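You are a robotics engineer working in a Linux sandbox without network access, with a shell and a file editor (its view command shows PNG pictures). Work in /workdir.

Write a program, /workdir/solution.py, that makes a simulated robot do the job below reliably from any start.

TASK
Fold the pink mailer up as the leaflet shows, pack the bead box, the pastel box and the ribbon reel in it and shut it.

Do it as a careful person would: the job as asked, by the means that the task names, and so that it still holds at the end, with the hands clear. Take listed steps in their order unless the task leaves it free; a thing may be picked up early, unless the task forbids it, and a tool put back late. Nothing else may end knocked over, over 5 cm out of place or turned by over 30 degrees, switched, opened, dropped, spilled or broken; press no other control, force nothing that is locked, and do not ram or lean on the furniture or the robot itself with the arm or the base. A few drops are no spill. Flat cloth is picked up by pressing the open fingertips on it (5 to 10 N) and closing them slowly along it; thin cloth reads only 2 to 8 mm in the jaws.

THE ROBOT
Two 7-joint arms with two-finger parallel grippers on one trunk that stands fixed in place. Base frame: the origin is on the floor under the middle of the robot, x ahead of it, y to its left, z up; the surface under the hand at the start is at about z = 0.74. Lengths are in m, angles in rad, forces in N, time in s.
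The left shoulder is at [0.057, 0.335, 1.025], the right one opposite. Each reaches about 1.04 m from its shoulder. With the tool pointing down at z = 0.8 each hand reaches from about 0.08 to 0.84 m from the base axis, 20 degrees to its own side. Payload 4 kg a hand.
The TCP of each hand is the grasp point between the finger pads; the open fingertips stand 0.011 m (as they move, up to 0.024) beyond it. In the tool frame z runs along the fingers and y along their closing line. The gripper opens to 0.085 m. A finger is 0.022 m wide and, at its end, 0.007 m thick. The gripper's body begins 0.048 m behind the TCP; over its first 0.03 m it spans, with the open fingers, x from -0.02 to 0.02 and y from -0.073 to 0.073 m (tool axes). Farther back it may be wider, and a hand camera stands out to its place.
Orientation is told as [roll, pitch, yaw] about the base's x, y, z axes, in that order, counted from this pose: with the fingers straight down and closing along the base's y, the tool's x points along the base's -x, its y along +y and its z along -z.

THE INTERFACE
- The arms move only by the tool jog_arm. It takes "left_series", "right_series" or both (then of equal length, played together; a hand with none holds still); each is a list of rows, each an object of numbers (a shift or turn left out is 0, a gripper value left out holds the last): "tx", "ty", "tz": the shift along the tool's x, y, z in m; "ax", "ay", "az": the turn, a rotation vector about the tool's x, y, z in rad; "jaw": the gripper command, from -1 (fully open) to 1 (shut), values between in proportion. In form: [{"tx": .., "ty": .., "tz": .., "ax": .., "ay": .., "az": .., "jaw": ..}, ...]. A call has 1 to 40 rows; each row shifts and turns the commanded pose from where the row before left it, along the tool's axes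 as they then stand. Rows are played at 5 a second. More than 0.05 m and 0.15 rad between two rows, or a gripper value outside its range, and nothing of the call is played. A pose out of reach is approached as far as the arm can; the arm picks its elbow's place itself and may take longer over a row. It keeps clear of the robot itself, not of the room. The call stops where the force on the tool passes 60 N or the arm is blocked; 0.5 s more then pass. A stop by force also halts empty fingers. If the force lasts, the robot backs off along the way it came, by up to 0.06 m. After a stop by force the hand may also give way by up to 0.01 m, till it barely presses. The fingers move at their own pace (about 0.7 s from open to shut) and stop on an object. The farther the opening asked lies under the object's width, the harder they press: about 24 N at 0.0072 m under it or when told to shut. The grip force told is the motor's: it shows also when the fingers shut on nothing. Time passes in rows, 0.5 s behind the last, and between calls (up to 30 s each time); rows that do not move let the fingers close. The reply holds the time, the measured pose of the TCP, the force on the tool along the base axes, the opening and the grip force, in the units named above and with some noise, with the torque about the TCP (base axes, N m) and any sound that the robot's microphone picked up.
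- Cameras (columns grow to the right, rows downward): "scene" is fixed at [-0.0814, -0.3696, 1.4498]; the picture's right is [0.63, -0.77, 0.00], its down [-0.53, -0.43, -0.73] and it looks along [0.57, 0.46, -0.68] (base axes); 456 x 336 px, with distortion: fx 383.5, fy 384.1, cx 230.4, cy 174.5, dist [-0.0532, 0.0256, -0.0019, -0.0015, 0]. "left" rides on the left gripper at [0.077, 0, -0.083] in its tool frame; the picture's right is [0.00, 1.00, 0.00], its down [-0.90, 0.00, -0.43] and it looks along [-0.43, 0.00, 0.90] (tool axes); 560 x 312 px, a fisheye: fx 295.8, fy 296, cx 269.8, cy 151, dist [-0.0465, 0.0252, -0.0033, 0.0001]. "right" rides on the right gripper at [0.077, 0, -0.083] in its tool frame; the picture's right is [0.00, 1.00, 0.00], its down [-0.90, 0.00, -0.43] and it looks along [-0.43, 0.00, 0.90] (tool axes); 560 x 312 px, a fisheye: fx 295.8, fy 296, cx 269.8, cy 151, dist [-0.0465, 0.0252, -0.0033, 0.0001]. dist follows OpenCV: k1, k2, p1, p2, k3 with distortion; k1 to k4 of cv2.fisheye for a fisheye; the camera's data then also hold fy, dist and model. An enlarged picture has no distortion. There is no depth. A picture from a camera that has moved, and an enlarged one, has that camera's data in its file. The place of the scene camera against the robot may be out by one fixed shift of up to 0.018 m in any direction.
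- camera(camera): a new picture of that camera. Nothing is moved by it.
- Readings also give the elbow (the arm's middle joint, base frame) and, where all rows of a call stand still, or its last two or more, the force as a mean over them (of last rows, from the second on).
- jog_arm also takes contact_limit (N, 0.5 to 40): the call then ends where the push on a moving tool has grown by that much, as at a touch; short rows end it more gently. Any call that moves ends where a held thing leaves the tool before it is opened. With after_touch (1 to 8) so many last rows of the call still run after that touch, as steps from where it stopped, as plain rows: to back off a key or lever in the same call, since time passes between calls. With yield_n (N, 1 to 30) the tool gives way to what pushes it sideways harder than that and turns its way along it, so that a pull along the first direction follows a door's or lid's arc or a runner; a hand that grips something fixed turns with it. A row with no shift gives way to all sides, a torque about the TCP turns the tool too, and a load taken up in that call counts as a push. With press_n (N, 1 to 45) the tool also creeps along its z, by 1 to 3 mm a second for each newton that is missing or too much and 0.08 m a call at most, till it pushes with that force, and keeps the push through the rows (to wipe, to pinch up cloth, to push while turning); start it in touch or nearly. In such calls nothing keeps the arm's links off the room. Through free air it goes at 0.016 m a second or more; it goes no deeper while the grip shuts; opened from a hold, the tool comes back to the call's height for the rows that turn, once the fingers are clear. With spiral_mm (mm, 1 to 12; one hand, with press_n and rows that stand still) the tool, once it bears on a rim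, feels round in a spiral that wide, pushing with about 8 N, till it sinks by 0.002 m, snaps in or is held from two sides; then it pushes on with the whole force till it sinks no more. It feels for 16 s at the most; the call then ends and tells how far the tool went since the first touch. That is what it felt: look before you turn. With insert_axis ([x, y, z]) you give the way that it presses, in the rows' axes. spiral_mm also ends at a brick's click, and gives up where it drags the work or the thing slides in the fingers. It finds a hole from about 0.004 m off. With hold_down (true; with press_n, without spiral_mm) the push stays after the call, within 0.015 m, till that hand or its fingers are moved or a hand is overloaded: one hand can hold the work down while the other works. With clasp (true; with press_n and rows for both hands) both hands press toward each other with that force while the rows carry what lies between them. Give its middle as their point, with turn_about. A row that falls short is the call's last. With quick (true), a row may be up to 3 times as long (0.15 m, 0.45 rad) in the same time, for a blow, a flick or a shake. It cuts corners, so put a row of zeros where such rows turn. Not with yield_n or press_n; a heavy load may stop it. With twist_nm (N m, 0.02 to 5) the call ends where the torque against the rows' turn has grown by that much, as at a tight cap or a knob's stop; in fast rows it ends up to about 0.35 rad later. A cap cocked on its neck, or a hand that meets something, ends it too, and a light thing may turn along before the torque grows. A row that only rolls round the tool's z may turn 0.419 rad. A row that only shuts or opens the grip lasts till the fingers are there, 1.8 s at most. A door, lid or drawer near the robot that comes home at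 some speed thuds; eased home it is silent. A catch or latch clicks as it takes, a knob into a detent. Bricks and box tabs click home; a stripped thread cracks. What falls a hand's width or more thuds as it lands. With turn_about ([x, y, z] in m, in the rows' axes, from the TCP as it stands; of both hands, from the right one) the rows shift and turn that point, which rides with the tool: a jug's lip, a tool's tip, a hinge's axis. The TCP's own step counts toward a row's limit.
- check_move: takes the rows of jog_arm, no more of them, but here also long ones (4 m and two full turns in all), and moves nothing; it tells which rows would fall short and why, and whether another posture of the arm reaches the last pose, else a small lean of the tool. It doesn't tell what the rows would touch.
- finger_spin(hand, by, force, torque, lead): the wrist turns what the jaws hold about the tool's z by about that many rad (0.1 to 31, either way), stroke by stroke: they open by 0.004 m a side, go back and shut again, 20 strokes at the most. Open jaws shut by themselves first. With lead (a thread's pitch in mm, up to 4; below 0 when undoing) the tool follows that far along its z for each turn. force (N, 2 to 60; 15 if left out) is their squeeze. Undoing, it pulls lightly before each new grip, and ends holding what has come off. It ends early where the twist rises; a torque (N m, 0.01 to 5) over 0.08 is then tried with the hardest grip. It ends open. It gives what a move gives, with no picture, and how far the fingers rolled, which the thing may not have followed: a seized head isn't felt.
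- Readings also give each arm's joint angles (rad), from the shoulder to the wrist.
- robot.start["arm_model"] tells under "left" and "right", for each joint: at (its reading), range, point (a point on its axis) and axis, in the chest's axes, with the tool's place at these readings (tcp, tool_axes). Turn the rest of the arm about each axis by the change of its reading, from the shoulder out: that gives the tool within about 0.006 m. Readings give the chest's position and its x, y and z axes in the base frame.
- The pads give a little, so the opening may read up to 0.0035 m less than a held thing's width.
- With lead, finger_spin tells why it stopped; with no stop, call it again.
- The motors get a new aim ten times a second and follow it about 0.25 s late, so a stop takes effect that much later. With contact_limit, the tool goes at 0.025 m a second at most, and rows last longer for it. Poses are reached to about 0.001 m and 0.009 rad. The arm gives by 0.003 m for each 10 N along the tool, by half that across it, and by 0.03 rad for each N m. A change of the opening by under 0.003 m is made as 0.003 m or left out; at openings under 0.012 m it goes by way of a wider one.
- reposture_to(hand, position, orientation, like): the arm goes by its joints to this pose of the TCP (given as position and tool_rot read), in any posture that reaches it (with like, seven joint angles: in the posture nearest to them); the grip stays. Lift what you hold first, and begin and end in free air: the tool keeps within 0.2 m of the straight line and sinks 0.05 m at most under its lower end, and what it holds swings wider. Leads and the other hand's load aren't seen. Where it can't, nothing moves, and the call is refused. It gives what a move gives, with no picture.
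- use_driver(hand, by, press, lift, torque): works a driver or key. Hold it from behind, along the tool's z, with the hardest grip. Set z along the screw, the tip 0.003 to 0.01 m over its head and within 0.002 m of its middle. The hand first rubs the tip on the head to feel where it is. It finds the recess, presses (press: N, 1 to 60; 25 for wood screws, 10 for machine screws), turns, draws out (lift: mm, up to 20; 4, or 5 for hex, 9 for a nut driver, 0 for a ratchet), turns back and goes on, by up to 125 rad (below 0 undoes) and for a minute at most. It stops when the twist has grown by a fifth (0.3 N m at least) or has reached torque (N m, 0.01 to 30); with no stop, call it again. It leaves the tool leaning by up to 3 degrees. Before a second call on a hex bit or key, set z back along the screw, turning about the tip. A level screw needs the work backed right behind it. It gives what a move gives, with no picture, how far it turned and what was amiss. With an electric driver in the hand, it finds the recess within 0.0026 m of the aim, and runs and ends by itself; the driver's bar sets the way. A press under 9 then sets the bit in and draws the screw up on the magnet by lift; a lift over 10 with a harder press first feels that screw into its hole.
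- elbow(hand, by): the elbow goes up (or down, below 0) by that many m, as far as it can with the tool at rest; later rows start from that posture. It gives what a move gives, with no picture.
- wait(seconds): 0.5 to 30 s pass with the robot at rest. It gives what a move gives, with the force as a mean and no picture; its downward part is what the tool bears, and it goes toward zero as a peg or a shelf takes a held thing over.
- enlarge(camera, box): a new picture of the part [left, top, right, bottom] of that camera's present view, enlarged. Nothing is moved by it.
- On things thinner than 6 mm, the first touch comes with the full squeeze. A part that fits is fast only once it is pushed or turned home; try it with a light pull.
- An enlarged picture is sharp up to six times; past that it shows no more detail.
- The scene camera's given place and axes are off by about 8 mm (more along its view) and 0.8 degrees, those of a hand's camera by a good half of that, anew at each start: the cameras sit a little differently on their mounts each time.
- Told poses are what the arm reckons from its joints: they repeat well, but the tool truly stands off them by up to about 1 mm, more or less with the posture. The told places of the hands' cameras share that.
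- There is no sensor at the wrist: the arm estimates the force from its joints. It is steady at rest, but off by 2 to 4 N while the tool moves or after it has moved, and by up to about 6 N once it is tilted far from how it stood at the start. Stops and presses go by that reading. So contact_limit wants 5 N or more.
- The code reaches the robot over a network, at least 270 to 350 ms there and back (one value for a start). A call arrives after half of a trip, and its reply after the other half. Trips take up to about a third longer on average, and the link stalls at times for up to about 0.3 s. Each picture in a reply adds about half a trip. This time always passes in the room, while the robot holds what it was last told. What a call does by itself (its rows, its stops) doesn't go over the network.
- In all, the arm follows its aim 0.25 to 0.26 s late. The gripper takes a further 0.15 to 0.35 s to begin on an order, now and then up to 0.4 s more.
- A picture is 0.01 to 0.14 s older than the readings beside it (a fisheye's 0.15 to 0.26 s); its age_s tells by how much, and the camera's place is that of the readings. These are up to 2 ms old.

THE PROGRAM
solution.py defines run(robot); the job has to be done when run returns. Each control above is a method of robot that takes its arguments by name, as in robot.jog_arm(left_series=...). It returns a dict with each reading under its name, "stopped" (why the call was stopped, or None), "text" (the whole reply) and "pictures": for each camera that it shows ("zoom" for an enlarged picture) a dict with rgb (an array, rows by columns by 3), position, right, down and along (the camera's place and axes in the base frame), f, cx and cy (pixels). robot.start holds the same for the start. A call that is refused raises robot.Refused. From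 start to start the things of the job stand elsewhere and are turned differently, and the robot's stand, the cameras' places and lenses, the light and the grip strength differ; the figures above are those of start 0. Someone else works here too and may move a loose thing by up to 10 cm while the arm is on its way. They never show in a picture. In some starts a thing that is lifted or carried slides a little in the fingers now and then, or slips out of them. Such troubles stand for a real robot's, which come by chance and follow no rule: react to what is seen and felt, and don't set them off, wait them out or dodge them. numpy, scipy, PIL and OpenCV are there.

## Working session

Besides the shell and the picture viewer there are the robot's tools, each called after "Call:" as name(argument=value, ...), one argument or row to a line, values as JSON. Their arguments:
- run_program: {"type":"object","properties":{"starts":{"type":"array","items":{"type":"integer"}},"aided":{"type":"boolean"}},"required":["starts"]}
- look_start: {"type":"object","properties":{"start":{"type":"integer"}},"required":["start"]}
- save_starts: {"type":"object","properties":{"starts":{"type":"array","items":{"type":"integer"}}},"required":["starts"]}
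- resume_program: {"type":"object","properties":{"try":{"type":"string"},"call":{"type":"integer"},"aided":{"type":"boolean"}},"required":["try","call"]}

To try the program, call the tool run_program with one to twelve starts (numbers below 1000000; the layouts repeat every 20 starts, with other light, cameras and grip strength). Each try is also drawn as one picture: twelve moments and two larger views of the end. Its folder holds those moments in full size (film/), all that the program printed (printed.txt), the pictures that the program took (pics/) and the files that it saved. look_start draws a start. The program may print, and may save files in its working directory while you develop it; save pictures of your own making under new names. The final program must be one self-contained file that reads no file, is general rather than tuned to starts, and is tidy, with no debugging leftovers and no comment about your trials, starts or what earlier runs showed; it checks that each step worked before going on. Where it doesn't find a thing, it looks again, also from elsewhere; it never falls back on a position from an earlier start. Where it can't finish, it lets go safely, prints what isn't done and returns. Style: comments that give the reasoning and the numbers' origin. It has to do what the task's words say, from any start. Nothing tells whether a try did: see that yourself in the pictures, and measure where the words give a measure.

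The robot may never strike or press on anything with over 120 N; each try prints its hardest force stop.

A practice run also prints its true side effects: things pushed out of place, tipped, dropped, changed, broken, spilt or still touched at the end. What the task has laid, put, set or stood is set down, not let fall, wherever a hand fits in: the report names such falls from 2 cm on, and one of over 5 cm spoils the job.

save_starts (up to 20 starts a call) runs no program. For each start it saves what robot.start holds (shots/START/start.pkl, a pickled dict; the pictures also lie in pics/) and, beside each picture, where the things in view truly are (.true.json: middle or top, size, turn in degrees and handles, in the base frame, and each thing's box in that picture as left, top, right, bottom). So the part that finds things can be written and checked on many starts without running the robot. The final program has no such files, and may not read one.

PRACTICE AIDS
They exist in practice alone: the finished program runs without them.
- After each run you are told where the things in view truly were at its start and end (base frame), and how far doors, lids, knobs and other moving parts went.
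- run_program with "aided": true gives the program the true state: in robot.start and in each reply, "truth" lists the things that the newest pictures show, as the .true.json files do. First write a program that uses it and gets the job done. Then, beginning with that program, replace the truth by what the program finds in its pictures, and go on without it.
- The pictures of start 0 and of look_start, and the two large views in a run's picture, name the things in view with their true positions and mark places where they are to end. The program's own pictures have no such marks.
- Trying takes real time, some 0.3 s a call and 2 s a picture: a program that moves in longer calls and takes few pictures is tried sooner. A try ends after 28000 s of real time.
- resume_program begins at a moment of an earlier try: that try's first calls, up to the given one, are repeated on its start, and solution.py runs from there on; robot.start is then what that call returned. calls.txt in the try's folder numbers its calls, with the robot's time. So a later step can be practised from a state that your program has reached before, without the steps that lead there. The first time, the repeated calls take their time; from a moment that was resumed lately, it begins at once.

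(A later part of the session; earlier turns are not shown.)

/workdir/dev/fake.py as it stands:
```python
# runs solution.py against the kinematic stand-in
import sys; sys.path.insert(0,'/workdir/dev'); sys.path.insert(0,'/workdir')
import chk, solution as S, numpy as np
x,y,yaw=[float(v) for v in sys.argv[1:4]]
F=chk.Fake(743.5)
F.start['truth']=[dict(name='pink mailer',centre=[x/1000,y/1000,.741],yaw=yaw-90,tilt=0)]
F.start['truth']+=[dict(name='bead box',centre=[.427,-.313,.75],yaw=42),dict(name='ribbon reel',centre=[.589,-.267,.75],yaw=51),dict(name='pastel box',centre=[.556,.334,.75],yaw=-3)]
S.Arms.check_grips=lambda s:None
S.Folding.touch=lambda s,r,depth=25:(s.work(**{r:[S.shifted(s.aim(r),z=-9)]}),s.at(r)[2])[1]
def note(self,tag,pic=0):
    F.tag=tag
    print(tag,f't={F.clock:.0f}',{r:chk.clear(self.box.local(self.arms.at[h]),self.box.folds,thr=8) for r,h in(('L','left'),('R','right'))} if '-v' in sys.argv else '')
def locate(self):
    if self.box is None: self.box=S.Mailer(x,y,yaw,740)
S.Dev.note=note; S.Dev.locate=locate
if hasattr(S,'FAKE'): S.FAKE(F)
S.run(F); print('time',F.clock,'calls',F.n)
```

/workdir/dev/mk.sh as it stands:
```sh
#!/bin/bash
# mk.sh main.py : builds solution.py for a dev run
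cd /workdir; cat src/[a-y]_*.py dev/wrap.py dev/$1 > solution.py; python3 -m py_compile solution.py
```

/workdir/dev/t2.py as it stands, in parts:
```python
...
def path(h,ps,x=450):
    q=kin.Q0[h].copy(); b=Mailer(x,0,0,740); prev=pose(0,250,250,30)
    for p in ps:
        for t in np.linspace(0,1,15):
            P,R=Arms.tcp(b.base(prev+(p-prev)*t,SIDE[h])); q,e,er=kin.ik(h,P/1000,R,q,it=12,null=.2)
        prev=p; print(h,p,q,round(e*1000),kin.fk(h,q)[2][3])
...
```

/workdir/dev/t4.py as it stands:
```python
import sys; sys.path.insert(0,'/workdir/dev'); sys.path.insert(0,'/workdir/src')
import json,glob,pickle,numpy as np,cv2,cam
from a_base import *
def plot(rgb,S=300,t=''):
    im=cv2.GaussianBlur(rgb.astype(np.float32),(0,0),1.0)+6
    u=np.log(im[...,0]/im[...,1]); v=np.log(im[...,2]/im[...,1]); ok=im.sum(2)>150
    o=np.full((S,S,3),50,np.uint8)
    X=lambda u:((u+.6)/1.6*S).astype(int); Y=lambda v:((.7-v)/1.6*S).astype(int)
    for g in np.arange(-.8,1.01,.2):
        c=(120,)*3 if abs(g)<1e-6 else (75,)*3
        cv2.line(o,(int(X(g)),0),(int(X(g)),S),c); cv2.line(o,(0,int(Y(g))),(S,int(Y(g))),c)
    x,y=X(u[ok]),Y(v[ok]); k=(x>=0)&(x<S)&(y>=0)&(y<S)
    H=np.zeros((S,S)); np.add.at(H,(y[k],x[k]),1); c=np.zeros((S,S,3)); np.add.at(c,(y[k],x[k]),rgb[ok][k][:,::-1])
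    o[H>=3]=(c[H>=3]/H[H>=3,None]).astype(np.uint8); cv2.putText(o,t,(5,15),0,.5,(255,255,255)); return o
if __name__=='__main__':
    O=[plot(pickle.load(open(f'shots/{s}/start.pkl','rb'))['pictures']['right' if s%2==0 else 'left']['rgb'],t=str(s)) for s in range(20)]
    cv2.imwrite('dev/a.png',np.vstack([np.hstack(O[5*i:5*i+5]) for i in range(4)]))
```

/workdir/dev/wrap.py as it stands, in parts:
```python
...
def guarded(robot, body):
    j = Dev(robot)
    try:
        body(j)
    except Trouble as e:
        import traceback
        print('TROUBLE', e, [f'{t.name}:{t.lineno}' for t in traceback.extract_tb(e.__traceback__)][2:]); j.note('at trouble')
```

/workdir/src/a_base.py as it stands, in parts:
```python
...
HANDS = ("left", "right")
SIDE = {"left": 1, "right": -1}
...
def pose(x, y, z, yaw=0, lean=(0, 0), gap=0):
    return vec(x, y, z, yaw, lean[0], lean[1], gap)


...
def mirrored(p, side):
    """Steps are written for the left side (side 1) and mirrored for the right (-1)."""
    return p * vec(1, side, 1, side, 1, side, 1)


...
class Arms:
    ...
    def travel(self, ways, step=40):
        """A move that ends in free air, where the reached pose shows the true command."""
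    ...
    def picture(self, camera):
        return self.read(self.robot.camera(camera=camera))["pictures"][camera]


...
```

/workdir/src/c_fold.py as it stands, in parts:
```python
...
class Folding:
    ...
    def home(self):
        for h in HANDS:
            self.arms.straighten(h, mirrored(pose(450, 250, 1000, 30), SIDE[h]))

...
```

View /workdir/dev/a.png

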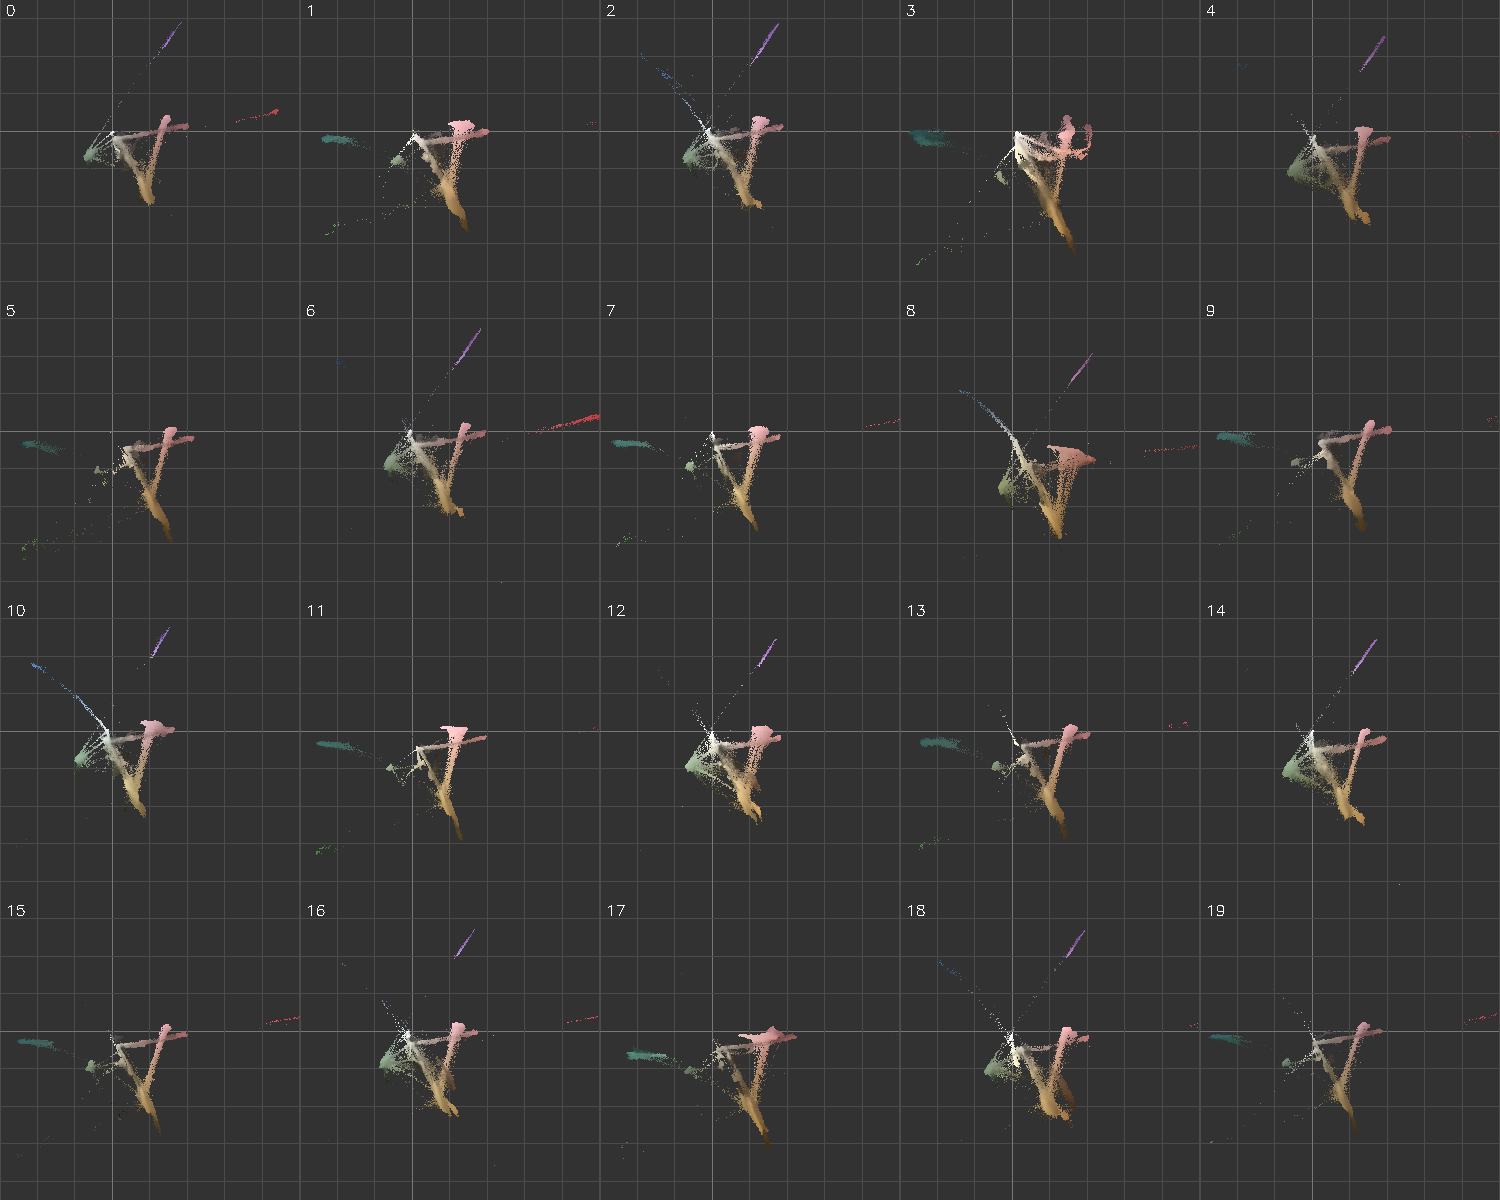

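```bash
cd /workdir; ls runs/02[4-9]*/pics/*.png runs/03*/pics/*.png | tr '\n' ' '; cat runs/031_start11/pics/$(ls runs/031_start11/pics | grep json | head -1); python3 - <<'E'
import sys; sys.path.insert(0,'/workdir/dev')
import glob,cv2,numpy as np
from t4 import plot
F=sorted(glob.glob('/workdir/runs/031*/pics/*.png'))[:7]+sorted(glob.glob('/workdir/runs/027_start31/pics/*.png'))[:1]
O=[]
for f in F:
    b=cv2.imread(f); rgb=b[:,:,::-1]
    im=cv2.GaussianBlur(rgb.astype(np.float32),(0,0),1.0)+6
    u=np.log(im[...,0]/im[...,1]); v=np.log(im[...,2]/im[...,1]); h=np.degrees(np.arctan2(v,u)); r=np.hypot(u,v)
    m=np.zeros_like(b); m[(h>-35)&(h<30)&(r>.14)]=(200,100,255); m[(h<-45)&(h>-80)&(r>.2)]=(0,160,200); m[im.sum(2)<110]=0
    O.append(cv2.resize(np.hstack([b,m,plot(rgb,312)]),None,fx=.62,fy=.62,interpolation=cv2.INTER_AREA))
cv2.imwrite('/workdir/dev/a.png',np.hstack([np.vstack(O[:4]),np.vstack(O[4:8])]))
E
```

```text
runs/024_start11/pics/000_left.png runs/024_start11/pics/000_right.png runs/024_start11/pics/000_scene.png runs/025_start11/pics/094_right.png runs/025_start11/pics/096_right.png runs/025_start11/pics/098_right.png runs/026_start11/pics/000_left.png runs/026_start11/pics/000_right.png runs/026_start11/pics/000_scene.png runs/026_start11/pics/065_left.png runs/026_start11/pics/102_right.png runs/026_start11/pics/104_right.png runs/026_start11/pics/106_right.png runs/026_start11/pics/112_right.png runs/026_start11/pics/117_right.png runs/026_start11/pics/120_right.png runs/026_start11/pics/122_right.png runs/026_start31/pics/000_left.png runs/026_start31/pics/000_right.png runs/026_start31/pics/000_scene.png runs/026_start31/pics/066_left.png runs/026_start31/pics/103_right.png runs/026_start31/pics/105_right.png runs/026_start31/pics/107_right.png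 runs/026_start31/pics/113_right.png runs/026_start31/pics/119_right.png runs/026_start31/pics/121_right.png runs/026_start31/pics/123_right.png runs/027_start11/pics/000_left.png runs/027_start11/pics/000_right.png runs/027_start11/pics/000_scene.png runs/027_start11/pics/065_left.png runs/027_start11/pics/102_right.png runs/027_start11/pics/104_right.png runs/027_start11/pics/106_right.png runs/027_start11/pics/112_right.png runs/027_start11/pics/117_right.png runs/027_start11/pics/120_right.png runs/027_start11/pics/122_right.png runs/027_start11/pics/127_right.png runs/027_start11/pics/139_left.png runs/027_start11/pics/141_left.png runs/027_start11/pics/143_left.png runs/027_start11/pics/149_left.png runs/027_start11/pics/155_left.png runs/027_start11/pics/157_left.png runs/027_start11/pics/159_left.png runs/027_start11/pics/163_left.png runs/027_start11/pics/178_right.png runs/027_start11/pics/187_right.png runs/027_start31/pics/000_left.png runs/027_start31/pics/000_right.png runs/027_start31/pics/000_scene.png runs/027_start31/pics/065_left.png runs/027_start31/pics/102_right.png runs/027_start31/pics/104_right.png runs/027_start31/pics/106_right.png runs/027_start31/pics/112_right.png runs/027_start31/pics/117_right.png runs/027_start31/pics/120_right.png runs/027_start31/pics/122_right.png runs/027_start31/pics/129_right.png runs/027_start31/pics/141_left.png runs/027_start31/pics/143_left.png runs/027_start31/pics/146_left.png runs/027_start31/pics/151_left.png runs/027_start31/pics/157_left.png runs/027_start31/pics/159_left.png runs/027_start31/pics/161_left.png runs/027_start31/pics/165_left.png runs/027_start31/pics/180_right.png runs/027_start31/pics/189_right.png runs/027_start31/pics/200_left.png runs/028_start31/pics/107_right.png runs/028_start31/pics/124_right.png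 runs/029_start11/pics/107_right.png runs/029_start11/pics/124_right.png runs/030_start11/pics/109_right.png runs/030_start11/pics/125_right.png runs/031_start11/pics/144_left.png runs/031_start11/pics/159_left.png runs/031_start11/pics/176_right.png runs/031_start11/pics/185_right.png runs/031_start11/pics/196_left.png runs/031_start11/pics/214_left.png runs/031_start11/pics/224_right.png runs/032_start11/pics/226_right.png runs/032_start11/pics/231_right.png runs/032_start11/pics/237_right.png runs/032_start11/pics/239_right.png runs/032_start11/pics/241_right.png runs/032_start11/pics/244_right.png runs/032_start11/pics/247_right.png runs/033_start11/pics/227_right.png runs/033_start11/pics/232_right.png runs/033_start11/pics/238_right.png runs/033_start11/pics/240_right.png runs/033_start11/pics/242_right.png runs/033_start11/pics/245_right.png runs/033_start11/pics/248_right.png {"position": [0.367, 0.1116, 0.888], "right": [-0.0026, 0.927, -0.375], "down": [0.9042, 0.1624, 0.3952], "along": [0.4273, -0.338, -0.8386], "f": 295.8, "cx": 269.8, "cy": 151.0, "fy": 296.0, "dist": [-0.0465, 0.0252, -0.0033, 0.0001], "model": "fisheye", "age_s": 0.221}
```

View /workdir/dev/a.png

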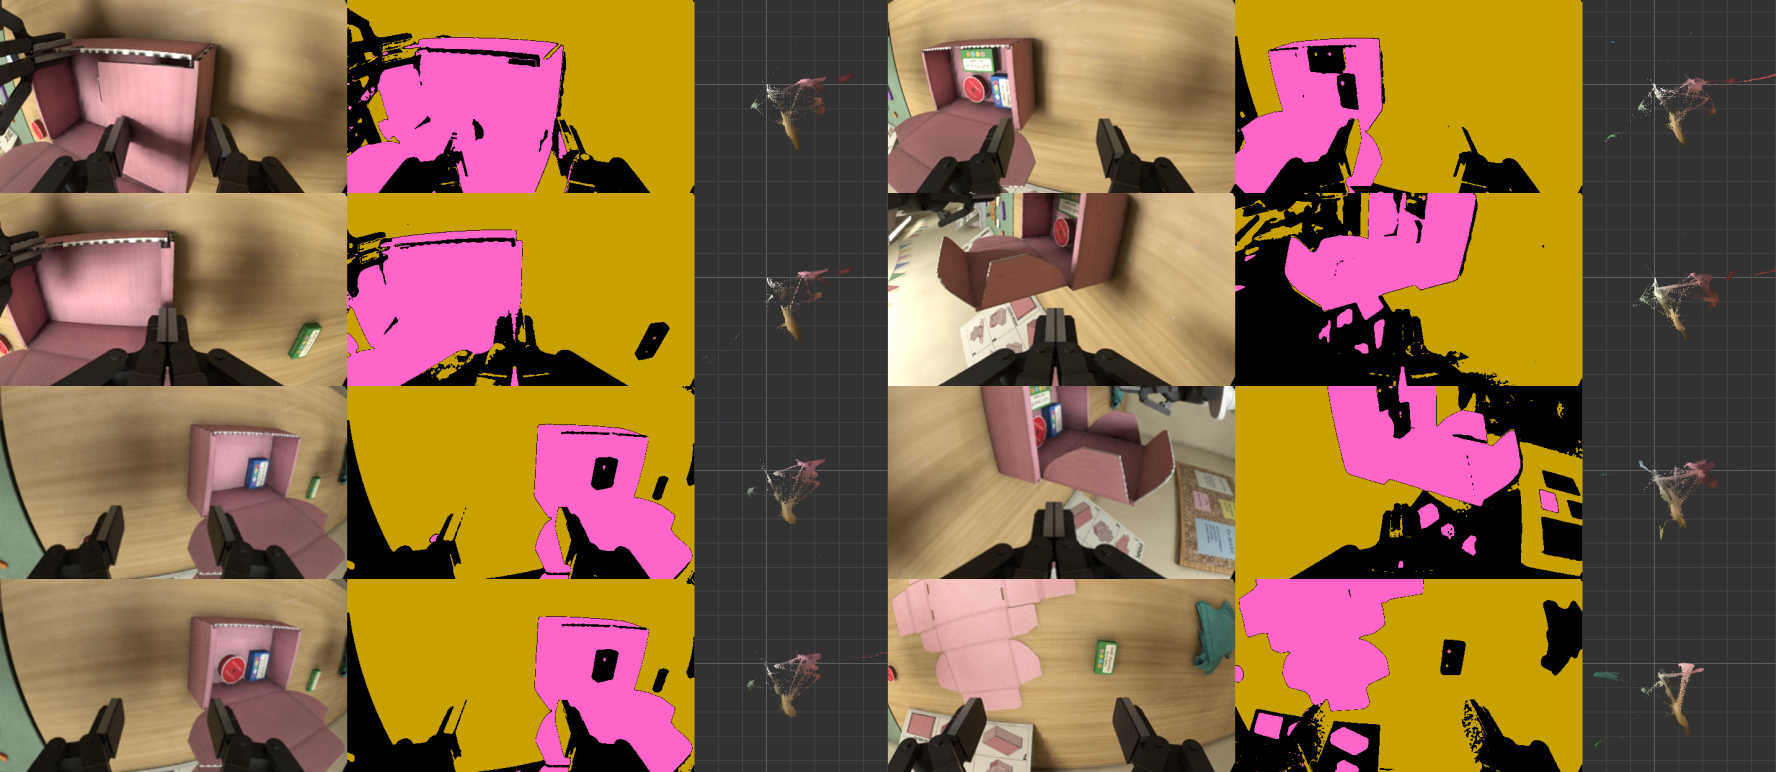

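```bash
cd /workdir; cat > dev/m4.py <<'E'
WIND = dict(left=0, right=0)
def body(j):
    j.locate(); j.home(); a = j.arms; pics = []
    for p in (pose(400, 130, 1080, 0, (22, 0)), pose(470, 160, 1080, 90, (0, 18)), pose(540, 130, 1080, 180, (-10, 0))):
        a.travel({h: [mirrored(p, SIDE[h])] for h in HANDS})
        for h in HANDS: pics.append((h, a.picture(h)))
    pickle.dump((pics, j.truth), open('survey.pkl', 'wb'))
def run(robot): guarded(robot, body)
E
dev/mk.sh m4.py; python3 dev/fake.py 451 0 0 2>&1|grep -E "call|time|TROU|Err"; rm -f survey.pkl
```

```text
time 12.899999999999993 calls 5
```

Call:
run_program(
  starts=[3,4,8,9,15,34],
  aided=true,
)

```text
start 3: the program ran to its end; ended at 22 s after 11 calls; force stops 0; side effects: none; picture: runs/034_start3/film.png
truly, at the start (base frame, m): pink mailer middle [0.367, -0.047, 0.741], turned -91.0 degrees; bead box middle [0.429, -0.339, 0.749], turned -127.0 degrees; pink mailer inside top [0.371, -0.047, 0.743], turned -91.0 degrees; pastel box middle [0.508, 0.242, 0.748], turned 124.0 degrees; ribbon reel middle [0.54, -0.253, 0.749], turned -97.0 degrees; pink mailer left lid wing middle [0.549, 0.055, 0.741], turned to 0.0 degrees (shut 90.0, open 0.0); pink mailer left back ear middle [0.458, 0.067, 0.741], turned to 0.0 degrees (shut 90.0, open 0.0); pink mailer left inner wall middle [0.371, 0.147, 0.741], turned to 0.0 degrees (shut 90.0, open 0.0); pink mailer left wall top middle [0.37, 0.113, 0.741], turned to 0.0 degrees (shut 90.0, open 0.0); pink mailer left outer wall middle [0.369, 0.078, 0.741], turned to -0.0 degrees (shut 90.0, open 0.0); pink mailer right inner wall middle [0.363, -0.241, 0.741], turned to 0.0 degrees (shut 90.0, open 0.0); pink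 mailer lid middle [0.546, -0.05, 0.741], turned to -0.0 degrees (shut 90.0, open 0.0); pink mailer right wall top middle [0.364, -0.207, 0.741], turned to 0.0 degrees (shut 90.0, open 0.0); pink mailer back wall middle [0.458, -0.049, 0.741], turned to -0.0 degrees (shut 90.0, open 0.0); pink mailer right back ear middle [0.454, -0.165, 0.741], turned to 0.0 degrees (shut 90.0, open 0.0); pink mailer right outer wall middle [0.365, -0.172, 0.741], turned to -0.0 degrees (shut 90.0, open 0.0)
truly, at the end (base frame, m): pink mailer middle [0.367, -0.047, 0.741], turned -91.0 degrees; bead box middle [0.429, -0.339, 0.749], turned -127.0 degrees; pink mailer inside top [0.371, -0.047, 0.743], turned -91.0 degrees; pastel box middle [0.508, 0.242, 0.748], turned 124.0 degrees; ribbon reel middle [0.54, -0.253, 0.749], turned -97.0 degrees; pink mailer right lid wing middle [0.545, -0.156, 0.741], turned to 0.0 degrees (shut 90.0, open 0.0); pink mailer left lid wing middle [0.549, 0.055, 0.741], turned to 0.0 degrees (shut 90.0, open 0.0); pink mailer lid middle [0.546, -0.05, 0.741], turned to -0.0 degrees (shut 90.0, open 0.0); pink mailer right back ear middle [0.454, -0.165, 0.741], turned to 0.0 degrees (shut 90.0, open 0.0); mailer leaflet middle [0.777, -0.053, 0.873], turned -92.0 degrees; pink mailer left back ear middle [0.458, 0.067, 0.741], turned to 0.0 degrees (shut 90.0, open 0.0); pink mailer back wall middle [0.458, -0.049, 0.741], turned to -0.0 degrees (shut 90.0, open 0.0); pink mailer tuck flap middle [0.632, -0.052, 0.741], turned to -0.0 degrees (shut 90.0, open 0.0); pink mailer left inner wall middle [0.371, 0.147, 0.741], turned to 0.0 degrees (shut 90.0, open 0.0); pink mailer left wall top middle [0.37, 0.113, 0.741], turned to 0.0 degrees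 (shut 90.0, open 0.0); pink mailer left outer wall middle [0.369, 0.078, 0.741], turned to -0.0 degrees (shut 90.0, open 0.0)
truly, parts that move: pink mailer left lid wing turns from 90 (shut) to 0 (open) degrees: 0 at the start, 0 to 0 on the way, 0 at the end; pink mailer left back ear turns from 90 (shut) to 0 (open) degrees: 0 at the start, 0 to 0 on the way, 0 at the end; pink mailer left inner wall turns from 90 (shut) to 0 (open) degrees: 0 at the start, 0 to 0 on the way, 0 at the end; pink mailer left wall top turns from 90 (shut) to 0 (open) degrees: 0 at the start, 0 to 0 on the way, 0 at the end; pink mailer left outer wall turns from 90 (shut) to 0 (open) degrees: -0 at the start, -0 to -0 on the way, -0 at the end; pink mailer right inner wall turns from 90 (shut) to 0 (open) degrees: 0 at the start, 0 to 0 on the way, 0 at the end; pink mailer lid turns from 90 (shut) to 0 (open) degrees: -0 at the start, -0 to -0 on the way, -0 at the end; pink mailer right wall top turns from 90 (shut) to 0 (open) degrees: 0 at the start, 0 to 0 on the way, 0 at the end

start 4: the program ran to its end; ended at 16 s after 11 calls; force stops 0; side effects: none; picture: runs/034_start4/film.png
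truly, at the start (base frame, m): pink mailer middle [0.444, -0.015, 0.741], turned -67.0 degrees; bead box middle [0.739, -0.185, 0.749], turned -23.0 degrees; pink mailer inside top [0.448, -0.014, 0.743], turned -67.0 degrees; pastel box middle [0.543, 0.345, 0.748], turned -25.0 degrees; ribbon reel middle [0.62, -0.25, 0.749], turned 66.0 degrees; pink mailer right inner wall middle [0.521, -0.193, 0.741], turned to 0.0 degrees (shut 90.0, open 0.0); pink mailer right wall top middle [0.508, -0.162, 0.741], turned to 0.0 degrees (shut 90.0, open 0.0); pink mailer left back ear middle [0.48, 0.127, 0.741], turned to 0.0 degrees (shut 90.0, open 0.0); pink mailer left lid wing middle [0.568, 0.153, 0.741], turned to 0.0 degrees (shut 90.0, open 0.0); owl wing middle [0.588, -0.465, 0.745], turned -76.0 degrees; pink mailer left inner wall middle [0.367, 0.163, 0.741], turned to 0.0 degrees (shut 90.0, open 0.0); pink mailer left wall top middle [0.381, 0.131, 0.741], turned to 0.0 degrees (shut 90.0, open 0.0); pink mailer right outer wall middle [0.494, -0.13, 0.741], turned to -0.0 degrees (shut 90.0, open 0.0); pink mailer left outer wall middle [0.395, 0.099, 0.741], turned to -0.0 degrees (shut 90.0, open 0.0); pink mailer right front ear middle [0.409, -0.157, 0.741], turned to -0.0 degrees (shut 90.0, open 0.0); pink mailer right back ear middle [0.572, -0.087, 0.741], turned to 0.0 degrees (shut 90.0, open 0.0)
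truly, at the end (base frame, m): pink mailer middle [0.444, -0.015, 0.741], turned -67.0 degrees; bead box middle [0.739, -0.185, 0.749], turned -23.0 degrees; pink mailer inside top [0.448, -0.014, 0.743], turned -67.0 degrees; pastel box middle [0.543, 0.345, 0.748], turned -25.0 degrees; ribbon reel middle [0.62, -0.25, 0.749], turned 66.0 degrees; pink mailer right outer wall middle [0.494, -0.13, 0.741], turned to -0.0 degrees (shut 90.0, open 0.0); pink mailer right wall top middle [0.508, -0.162, 0.741], turned to 0.0 degrees (shut 90.0, open 0.0); pink mailer left lid wing middle [0.568, 0.153, 0.741], turned to 0.0 degrees (shut 90.0, open 0.0); pink mailer right back ear middle [0.572, -0.087, 0.741], turned to 0.0 degrees (shut 90.0, open 0.0); pink mailer left back ear middle [0.48, 0.127, 0.741], turned to 0.0 degrees (shut 90.0, open 0.0); pink mailer right inner wall middle [0.521, -0.193, 0.741], turned to 0.0 degrees (shut 90.0, open 0.0); pink mailer lid middle [0.609, 0.056, 0.741], turned to -0.0 degrees (shut 90.0, open 0.0); pink mailer back wall middle [0.528, 0.021, 0.741], turned to -0.0 degrees (shut 90.0, open 0.0); pink mailer right front ear middle [0.409, -0.157, 0.741], turned to -0.0 degrees (shut 90.0, open 0.0); pink mailer left outer wall middle [0.395, 0.099, 0.741], turned to -0.0 degrees (shut 90.0, open 0.0); pink mailer right lid wing middle [0.651, -0.041, 0.741], turned to 0.0 degrees (shut 90.0, open 0.0)
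truly, parts that move: pink mailer right inner wall turns from 90 (shut) to 0 (open) degrees: 0 at the start, 0 to 0 on the way, 0 at the end; pink mailer right wall top turns from 90 (shut) to 0 (open) degrees: 0 at the start, 0 to 0 on the way, 0 at the end; pink mailer left back ear turns from 90 (shut) to 0 (open) degrees: 0 at the start, 0 to 0 on the way, 0 at the end; pink mailer left lid wing turns from 90 (shut) to 0 (open) degrees: 0 at the start, 0 to 0 on the way, 0 at the end; pink mailer left inner wall turns from 90 (shut) to 0 (open) degrees: 0 at the start, 0 to 0 on the way, 0 at the end; pink mailer left wall top turns from 90 (shut) to 0 (open) degrees: 0 at the start, 0 to 0 on the way, 0 at the end; pink mailer right outer wall turns from 90 (shut) to 0 (open) degrees: -0 at the start, -0 to -0 on the way, -0 at the end; pink mailer left outer wall turns from 90 (shut) to 0 (open) degrees: -0 at the start, -0 to -0 on the way, -0 at the end

start 8: the program ran to its end; ended at 16 s after 11 calls; force stops 0; side effects: none; picture: runs/034_start8/film.png
truly, at the start (base frame, m): pink mailer middle [0.481, -0.072, 0.741], turned -60.0 degrees; bead box middle [0.507, -0.364, 0.749], turned 115.0 degrees; pink mailer inside top [0.484, -0.07, 0.743], turned -60.0 degrees; pastel box middle [0.692, 0.231, 0.748], turned -44.0 degrees; ribbon reel middle [0.629, -0.36, 0.749], turned -29.0 degrees; pink mailer right inner wall middle [0.577, -0.241, 0.741], turned to 0.0 degrees (shut 90.0, open 0.0); pink mailer right wall top middle [0.56, -0.211, 0.741], turned to 0.0 degrees (shut 90.0, open 0.0); pink mailer right front ear middle [0.461, -0.217, 0.741], turned to -0.0 degrees (shut 90.0, open 0.0); pink mailer right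 outer wall middle [0.543, -0.181, 0.741], turned to -0.0 degrees (shut 90.0, open 0.0); pink mailer right back ear middle [0.616, -0.129, 0.741], turned to 0.0 degrees (shut 90.0, open 0.0); pink mailer front wall middle [0.403, -0.117, 0.741], turned to 0.0 degrees (shut 90.0, open 0.0); pink mailer left back ear middle [0.501, 0.073, 0.741], turned to 0.0 degrees (shut 90.0, open 0.0); pink mailer left outer wall middle [0.419, 0.036, 0.741], turned to -0.0 degrees (shut 90.0, open 0.0); pink mailer left wall top middle [0.401, 0.067, 0.741], turned to 0.0 degrees (shut 90.0, open 0.0); pink mailer left inner wall middle [0.384, 0.096, 0.741], turned to 0.0 degrees (shut 90.0, open 0.0); pink mailer right lid wing middle [0.69, -0.074, 0.741], turned to 0.0 degrees (shut 90.0, open 0.0)
truly, at the end (base frame, m): pink mailer middle [0.481, -0.072, 0.741], turned -60.0 degrees; bead box middle [0.507, -0.364, 0.749], turned 115.0 degrees; pink mailer inside top [0.484, -0.07, 0.743], turned -60.0 degrees; pastel box middle [0.692, 0.231, 0.748], turned -44.0 degrees; ribbon reel middle [0.629, -0.36, 0.749], turned -29.0 degrees; pink mailer right outer wall middle [0.543, -0.181, 0.741], turned to -0.0 degrees (shut 90.0, open 0.0); pink mailer left lid wing middle [0.585, 0.109, 0.741], turned to 0.0 degrees (shut 90.0, open 0.0); pink mailer left back ear middle [0.501, 0.073, 0.741], turned to 0.0 degrees (shut 90.0, open 0.0); pink mailer right back ear middle [0.616, -0.129, 0.741], turned to 0.0 degrees (shut 90.0, open 0.0); pink mailer right wall top middle [0.56, -0.211, 0.741], turned to 0.0 degrees (shut 90.0, open 0.0); pink mailer back wall middle [0.56, -0.027, 0.741], turned to -0.0 degrees (shut 90.0, open 0.0); pink mailer right front ear middle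 [0.461, -0.217, 0.741], turned to -0.0 degrees (shut 90.0, open 0.0); pink mailer right inner wall middle [0.577, -0.241, 0.741], turned to 0.0 degrees (shut 90.0, open 0.0); pink mailer front wall middle [0.403, -0.117, 0.741], turned to 0.0 degrees (shut 90.0, open 0.0); pink mailer left wall top middle [0.401, 0.067, 0.741], turned to 0.0 degrees (shut 90.0, open 0.0); pink mailer left outer wall middle [0.419, 0.036, 0.741], turned to -0.0 degrees (shut 90.0, open 0.0)
truly, parts that move: pink mailer right inner wall turns from 90 (shut) to 0 (open) degrees: 0 at the start, 0 to 0 on the way, 0 at the end; pink mailer right wall top turns from 90 (shut) to 0 (open) degrees: 0 at the start, 0 to 0 on the way, 0 at the end; pink mailer right front ear turns from 90 (shut) to 0 (open) degrees: -0 at the start, -0 to -0 on the way, -0 at the end; pink mailer right outer wall turns from 90 (shut) to 0 (open) degrees: -0 at the start, -0 to -0 on the way, -0 at the end; pink mailer right back ear turns from 90 (shut) to 0 (open) degrees: 0 at the start, 0 to 0 on the way, 0 at the end; pink mailer front wall turns from 90 (shut) to 0 (open) degrees: 0 at the start, 0 to 0 on the way, 0 at the end; pink mailer left back ear turns from 90 (shut) to 0 (open) degrees: 0 at the start, 0 to 0 on the way, 0 at the end; pink mailer left outer wall turns from 90 (shut) to 0 (open) degrees: -0 at the start, -0 to -0 on the way, -0 at the end

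start 9: the program ran to its end; ended at 16 s after 11 calls; force stops 0; side effects: none; picture: runs/034_start9/film.png
truly, at the start (base frame, m): pink mailer middle [0.453, 0.08, 0.741], turned 27.0 degrees; bead box middle [0.272, -0.222, 0.749], turned 44.0 degrees; pink mailer inside top [0.451, 0.083, 0.743], turned 27.0 degrees; pastel box middle [0.59, 0.286, 0.748], turned 124.0 degrees; ribbon reel middle [0.504, -0.208, 0.749], turned -17.0 degrees; pink mailer right back ear middle [0.515, 0.212, 0.741], turned to 0.0 degrees (shut 90.0, open 0.0); pink mailer front wall middle [0.494, -0.001, 0.741], turned to 0.0 degrees (shut 90.0, open 0.0); pink mailer left front ear middle [0.39, -0.053, 0.741], turned to -0.0 degrees (shut 90.0, open 0.0); pink mailer right outer wall middle [0.564, 0.137, 0.741], turned to -0.0 degrees (shut 90.0, open 0.0); pink mailer right wall top middle [0.595, 0.152, 0.741], turned to 0.0 degrees (shut 90.0, open 0.0); pink mailer right lid wing middle [0.464, 0.288, 0.741], turned to 0.0 degrees (shut 90.0, open 0.0); pink mailer back wall middle [0.411, 0.16, 0.741], turned to -0.0 degrees (shut 90.0, open 0.0); pink mailer right inner wall middle [0.625, 0.168, 0.741], turned to 0.0 degrees (shut 90.0, open 0.0); pink mailer lid middle [0.371, 0.239, 0.741], turned to -0.0 degrees (shut 90.0, open 0.0); pink mailer right front ear middle [0.597, 0.053, 0.741], turned to -0.0 degrees (shut 90.0, open 0.0); mailer leaflet middle [0.775, 0.017, 0.873], turned -88.0 degrees
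truly, at the end (base frame, m): pink mailer middle [0.453, 0.08, 0.741], turned 27.0 degrees; bead box middle [0.272, -0.222, 0.749], turned 44.0 degrees; pink mailer inside top [0.451, 0.083, 0.743], turned 27.0 degrees; pastel box middle [0.59, 0.286, 0.748], turned 124.0 degrees; ribbon reel middle [0.504, -0.208, 0.749], turned -17.0 degrees; pink mailer right outer wall middle [0.564, 0.137, 0.741], turned to -0.0 degrees (shut 90.0, open 0.0); pink mailer right wall top middle [0.595, 0.152, 0.741], turned to 0.0 degrees (shut 90.0, open 0.0); pink mailer right back ear middle [0.515, 0.212, 0.741], turned to 0.0 degrees (shut 90.0, open 0.0); pink mailer right front ear middle [0.597, 0.053, 0.741], turned to -0.0 degrees (shut 90.0, open 0.0); pink mailer right inner wall middle [0.625, 0.168, 0.741], turned to 0.0 degrees (shut 90.0, open 0.0); mailer leaflet middle [0.775, 0.017, 0.873], turned -88.0 degrees; pink mailer back wall middle [0.411, 0.16, 0.741], turned to -0.0 degrees (shut 90.0, open 0.0); pink mailer front wall middle [0.494, -0.001, 0.741], turned to 0.0 degrees (shut 90.0, open 0.0); pink mailer left front ear middle [0.39, -0.053, 0.741], turned to -0.0 degrees (shut 90.0, open 0.0); pink mailer right lid wing middle [0.464, 0.288, 0.741], turned to 0.0 degrees (shut 90.0, open 0.0); pink mailer lid middle [0.371, 0.239, 0.741], turned to -0.0 degrees (shut 90.0, open 0.0)
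truly, parts that move: pink mailer right back ear turns from 90 (shut) to 0 (open) degrees: 0 at the start, 0 to 0 on the way, 0 at the end; pink mailer front wall turns from 90 (shut) to 0 (open) degrees: 0 at the start, 0 to 0 on the way, 0 at the end; pink mailer left front ear turns from 90 (shut) to 0 (open) degrees: -0 at the start, -0 to -0 on the way, -0 at the end; pink mailer right outer wall turns from 90 (shut) to 0 (open) degrees: -0 at the start, -0 to -0 on the way, -0 at the end; pink mailer right wall top turns from 90 (shut) to 0 (open) degrees: 0 at the start, 0 to 0 on the way, 0 at the end; pink mailer right lid wing turns from 90 (shut) to 0 (open) degrees: 0 at the start, 0 to 0 on the way, 0 at the end; pink mailer back wall turns from 90 (shut) to 0 (open) degrees: -0 at the start, -0 to -0 on the way, -0 at the end; pink mailer right inner wall turns from 90 (shut) to 0 (open) degrees: 0 at the start, 0 to 0 on the way, 0 at the end

start 15: the program ran to its end; ended at 29 s after 11 calls; force stops 0; side effects: none; picture: runs/034_start15/film.png
truly, at the start (base frame, m): pink mailer middle [0.326, -0.025, 0.741], turned -97.0 degrees; bead box middle [0.565, -0.234, 0.749], turned -108.0 degrees; pink mailer inside top [0.33, -0.025, 0.743], turned -97.0 degrees; pastel box middle [0.485, 0.323, 0.748], turned -178.0 degrees; ribbon reel middle [0.354, -0.315, 0.749], turned -51.0 degrees; owl wing middle [0.488, -0.565, 0.745], turned -76.0 degrees; owl beak middle [0.596, -0.581, 0.745], turned -55.0 degrees; pink mailer left back ear middle [0.429, 0.079, 0.741], turned to 0.0 degrees (shut 90.0, open 0.0); pink mailer left lid wing middle [0.518, 0.057, 0.741], turned to 0.0 degrees (shut 90.0, open 0.0);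 pink mailer right lid wing middle [0.492, -0.152, 0.741], turned to 0.0 degrees (shut 90.0, open 0.0); pink mailer left wall top middle [0.346, 0.134, 0.741], turned to 0.0 degrees (shut 90.0, open 0.0); pink mailer left outer wall middle [0.342, 0.099, 0.741], turned to -0.0 degrees (shut 90.0, open 0.0); pink mailer left inner wall middle [0.35, 0.168, 0.741], turned to 0.0 degrees (shut 90.0, open 0.0); pink mailer back wall middle [0.416, -0.036, 0.741], turned to -0.0 degrees (shut 90.0, open 0.0); pink mailer lid middle [0.504, -0.047, 0.741], turned to -0.0 degrees (shut 90.0, open 0.0); eye disc middle [0.573, -0.675, 0.745], turned 90.0 degrees
truly, at the end (base frame, m): pink mailer middle [0.326, -0.025, 0.741], turned -97.0 degrees; bead box middle [0.565, -0.234, 0.749], turned -108.0 degrees; pink mailer inside top [0.33, -0.025, 0.743], turned -97.0 degrees; pastel box middle [0.485, 0.323, 0.748], turned -178.0 degrees; ribbon reel middle [0.354, -0.315, 0.749], turned -51.0 degrees; pink mailer right lid wing middle [0.492, -0.152, 0.741], turned to 0.0 degrees (shut 90.0, open 0.0); pink mailer left lid wing middle [0.518, 0.057, 0.741], turned to 0.0 degrees (shut 90.0, open 0.0); pink mailer lid middle [0.504, -0.047, 0.741], turned to -0.0 degrees (shut 90.0, open 0.0); pink mailer tuck flap middle [0.589, -0.058, 0.741], turned to -0.0 degrees (shut 90.0, open 0.0); pink mailer left back ear middle [0.429, 0.079, 0.741], turned to 0.0 degrees (shut 90.0, open 0.0); mailer leaflet middle [0.778, -0.022, 0.873], turned -91.0 degrees; pink mailer right back ear middle [0.4, -0.151, 0.741], turned to 0.0 degrees (shut 90.0, open 0.0); pink mailer back wall middle [0.416, -0.036, 0.741], turned to -0.0 degrees (shut 90.0, open 0.0); pink mailer left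 inner wall middle [0.35, 0.168, 0.741], turned to 0.0 degrees (shut 90.0, open 0.0); pink mailer left wall top middle [0.346, 0.134, 0.741], turned to 0.0 degrees (shut 90.0, open 0.0); pink mailer left outer wall middle [0.342, 0.099, 0.741], turned to -0.0 degrees (shut 90.0, open 0.0)
truly, parts that move: pink mailer left back ear turns from 90 (shut) to 0 (open) degrees: 0 at the start, 0 to 0 on the way, 0 at the end; pink mailer left lid wing turns from 90 (shut) to 0 (open) degrees: 0 at the start, 0 to 0 on the way, 0 at the end; pink mailer right lid wing turns from 90 (shut) to 0 (open) degrees: 0 at the start, 0 to 0 on the way, 0 at the end; pink mailer left wall top turns from 90 (shut) to 0 (open) degrees: 0 at the start, 0 to 0 on the way, 0 at the end; pink mailer left outer wall turns from 90 (shut) to 0 (open) degrees: -0 at the start, -0 to -0 on the way, -0 at the end; pink mailer left inner wall turns from 90 (shut) to 0 (open) degrees: 0 at the start, 0 to 0 on the way, 0 at the end; pink mailer back wall turns from 90 (shut) to 0 (open) degrees: -0 at the start, -0 to -0 on the way, -0 at the end; pink mailer lid turns from 90 (shut) to 0 (open) degrees: -0 at the start, -0 to -0 on the way, -0 at the end

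start 34: the program ran to its end; ended at 29 s after 11 calls; force stops 0; side effects: none; picture: runs/034_start34/film.png
truly, at the start (base frame, m): pink mailer middle [0.405, -0.157, 0.741], turned -76.0 degrees; bead box middle [0.663, -0.385, 0.749], turned -127.0 degrees; pink mailer inside top [0.409, -0.156, 0.743], turned -76.0 degrees; pastel box middle [0.498, 0.228, 0.748], turned 158.0 degrees; ribbon reel middle [0.369, -0.419, 0.749], turned -154.0 degrees; pink mailer left back ear middle [0.464, -0.023, 0.741], turned to 0.0 degrees (shut 90.0, open 0.0); pink mailer left inner wall middle [0.358, 0.031, 0.741], turned to 0.0 degrees (shut 90.0, open 0.0); pink mailer left wall top middle [0.367, -0.002, 0.741], turned to 0.0 degrees (shut 90.0, open 0.0); pink mailer left lid wing middle [0.555, -0.012, 0.741], turned to 0.0 degrees (shut 90.0, open 0.0); pink mailer left outer wall middle [0.375, -0.036, 0.741], turned to -0.0 degrees (shut 90.0, open 0.0); pink mailer right inner wall middle [0.451, -0.346, 0.741], turned to 0.0 degrees (shut 90.0, open 0.0); owl wing middle [0.538, -0.615, 0.745], turned -76.0 degrees; pink mailer back wall middle [0.493, -0.136, 0.741], turned to -0.0 degrees (shut 90.0, open 0.0); pink mailer left front ear middle [0.29, -0.066, 0.741], turned to -0.0 degrees (shut 90.0, open 0.0); pink mailer right wall top middle [0.443, -0.313, 0.741], turned to 0.0 degrees (shut 90.0, open 0.0); pink mailer lid middle [0.579, -0.115, 0.741], turned to -0.0 degrees (shut 90.0, open 0.0)
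truly, at the end (base frame, m): pink mailer middle [0.405, -0.157, 0.741], turned -76.0 degrees; bead box middle [0.663, -0.385, 0.749], turned -127.0 degrees; pink mailer inside top [0.409, -0.156, 0.743], turned -76.0 degrees; pastel box middle [0.498, 0.228, 0.748], turned 158.0 degrees; ribbon reel middle [0.369, -0.419, 0.749], turned -154.0 degrees; pink mailer back wall middle [0.493, -0.136, 0.741], turned to -0.0 degrees (shut 90.0, open 0.0); pink mailer lid middle [0.579, -0.115, 0.741], turned to -0.0 degrees (shut 90.0, open 0.0); pink mailer right lid wing middle [0.605, -0.217, 0.741], turned to 0.0 degrees (shut 90.0, open 0.0); pink mailer left lid wing middle [0.555, -0.012, 0.741], turned to 0.0 degrees (shut 90.0, open 0.0); pink mailer right back ear middle [0.519, -0.249, 0.741], turned to 0.0 degrees (shut 90.0, open 0.0); pink mailer left back ear middle [0.464, -0.023, 0.741], turned to 0.0 degrees (shut 90.0, open 0.0); pink mailer tuck flap middle [0.662, -0.094, 0.741], turned to -0.0 degrees (shut 90.0, open 0.0); pink mailer right outer wall middle [0.434, -0.279, 0.741], turned to -0.0 degrees (shut 90.0, open 0.0); mailer leaflet middle [0.829, -0.066, 0.873], turned -92.0 degrees; pink mailer left outer wall middle [0.375, -0.036, 0.741], turned to -0.0 degrees (shut 90.0, open 0.0); pink mailer left inner wall middle [0.358, 0.031, 0.741], turned to 0.0 degrees (shut 90.0, open 0.0)
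truly, parts that move: pink mailer left back ear turns from 90 (shut) to 0 (open) degrees: 0 at the start, 0 to 0 on the way, 0 at the end; pink mailer left inner wall turns from 90 (shut) to 0 (open) degrees: 0 at the start, 0 to 0 on the way, 0 at the end; pink mailer left wall top turns from 90 (shut) to 0 (open) degrees: 0 at the start, 0 to 0 on the way, 0 at the end; pink mailer left lid wing turns from 90 (shut) to 0 (open) degrees: 0 at the start, 0 to 0 on the way, 0 at the end; pink mailer left outer wall turns from 90 (shut) to 0 (open) degrees: -0 at the start, -0 to -0 on the way, -0 at the end; pink mailer right inner wall turns from 90 (shut) to 0 (open) degrees: 0 at the start, 0 to 0 on the way, 0 at the end; pink mailer back wall turns from 90 (shut) to 0 (open) degrees: -0 at the start, -0 to -0 on the way, -0 at the end; pink mailer left front ear turns from 90 (shut) to 0 (open) degrees: -0 at the start, -0 to -0 on the way, -0 at the end
```

```bash
cd /workdir; python3 - <<'E'
import pickle,cv2,numpy as np
rows=[]
for s in (3,4,8,15):
    pics,T=pickle.load(open(f'runs/034_start{s}/survey.pkl','rb'))
    rows.append(np.hstack([cv2.resize(pics[i][1]['rgb'][:,:,::-1],None,fx=.75,fy=.75,interpolation=cv2.INTER_AREA) for i in (0,1,2,5)]))
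cv2.imwrite('dev/a.png',np.vstack(rows))
print(T['mailer leaflet'])
E
```

```text
{'name': 'mailer leaflet', 'centre': [0.778, -0.022, 0.873], 'size': [0.42, 0.193, 0.265], 'yaw': -91.0, 'tilt': 0, 'foot_top_z': [0.74, 1.005]}
```

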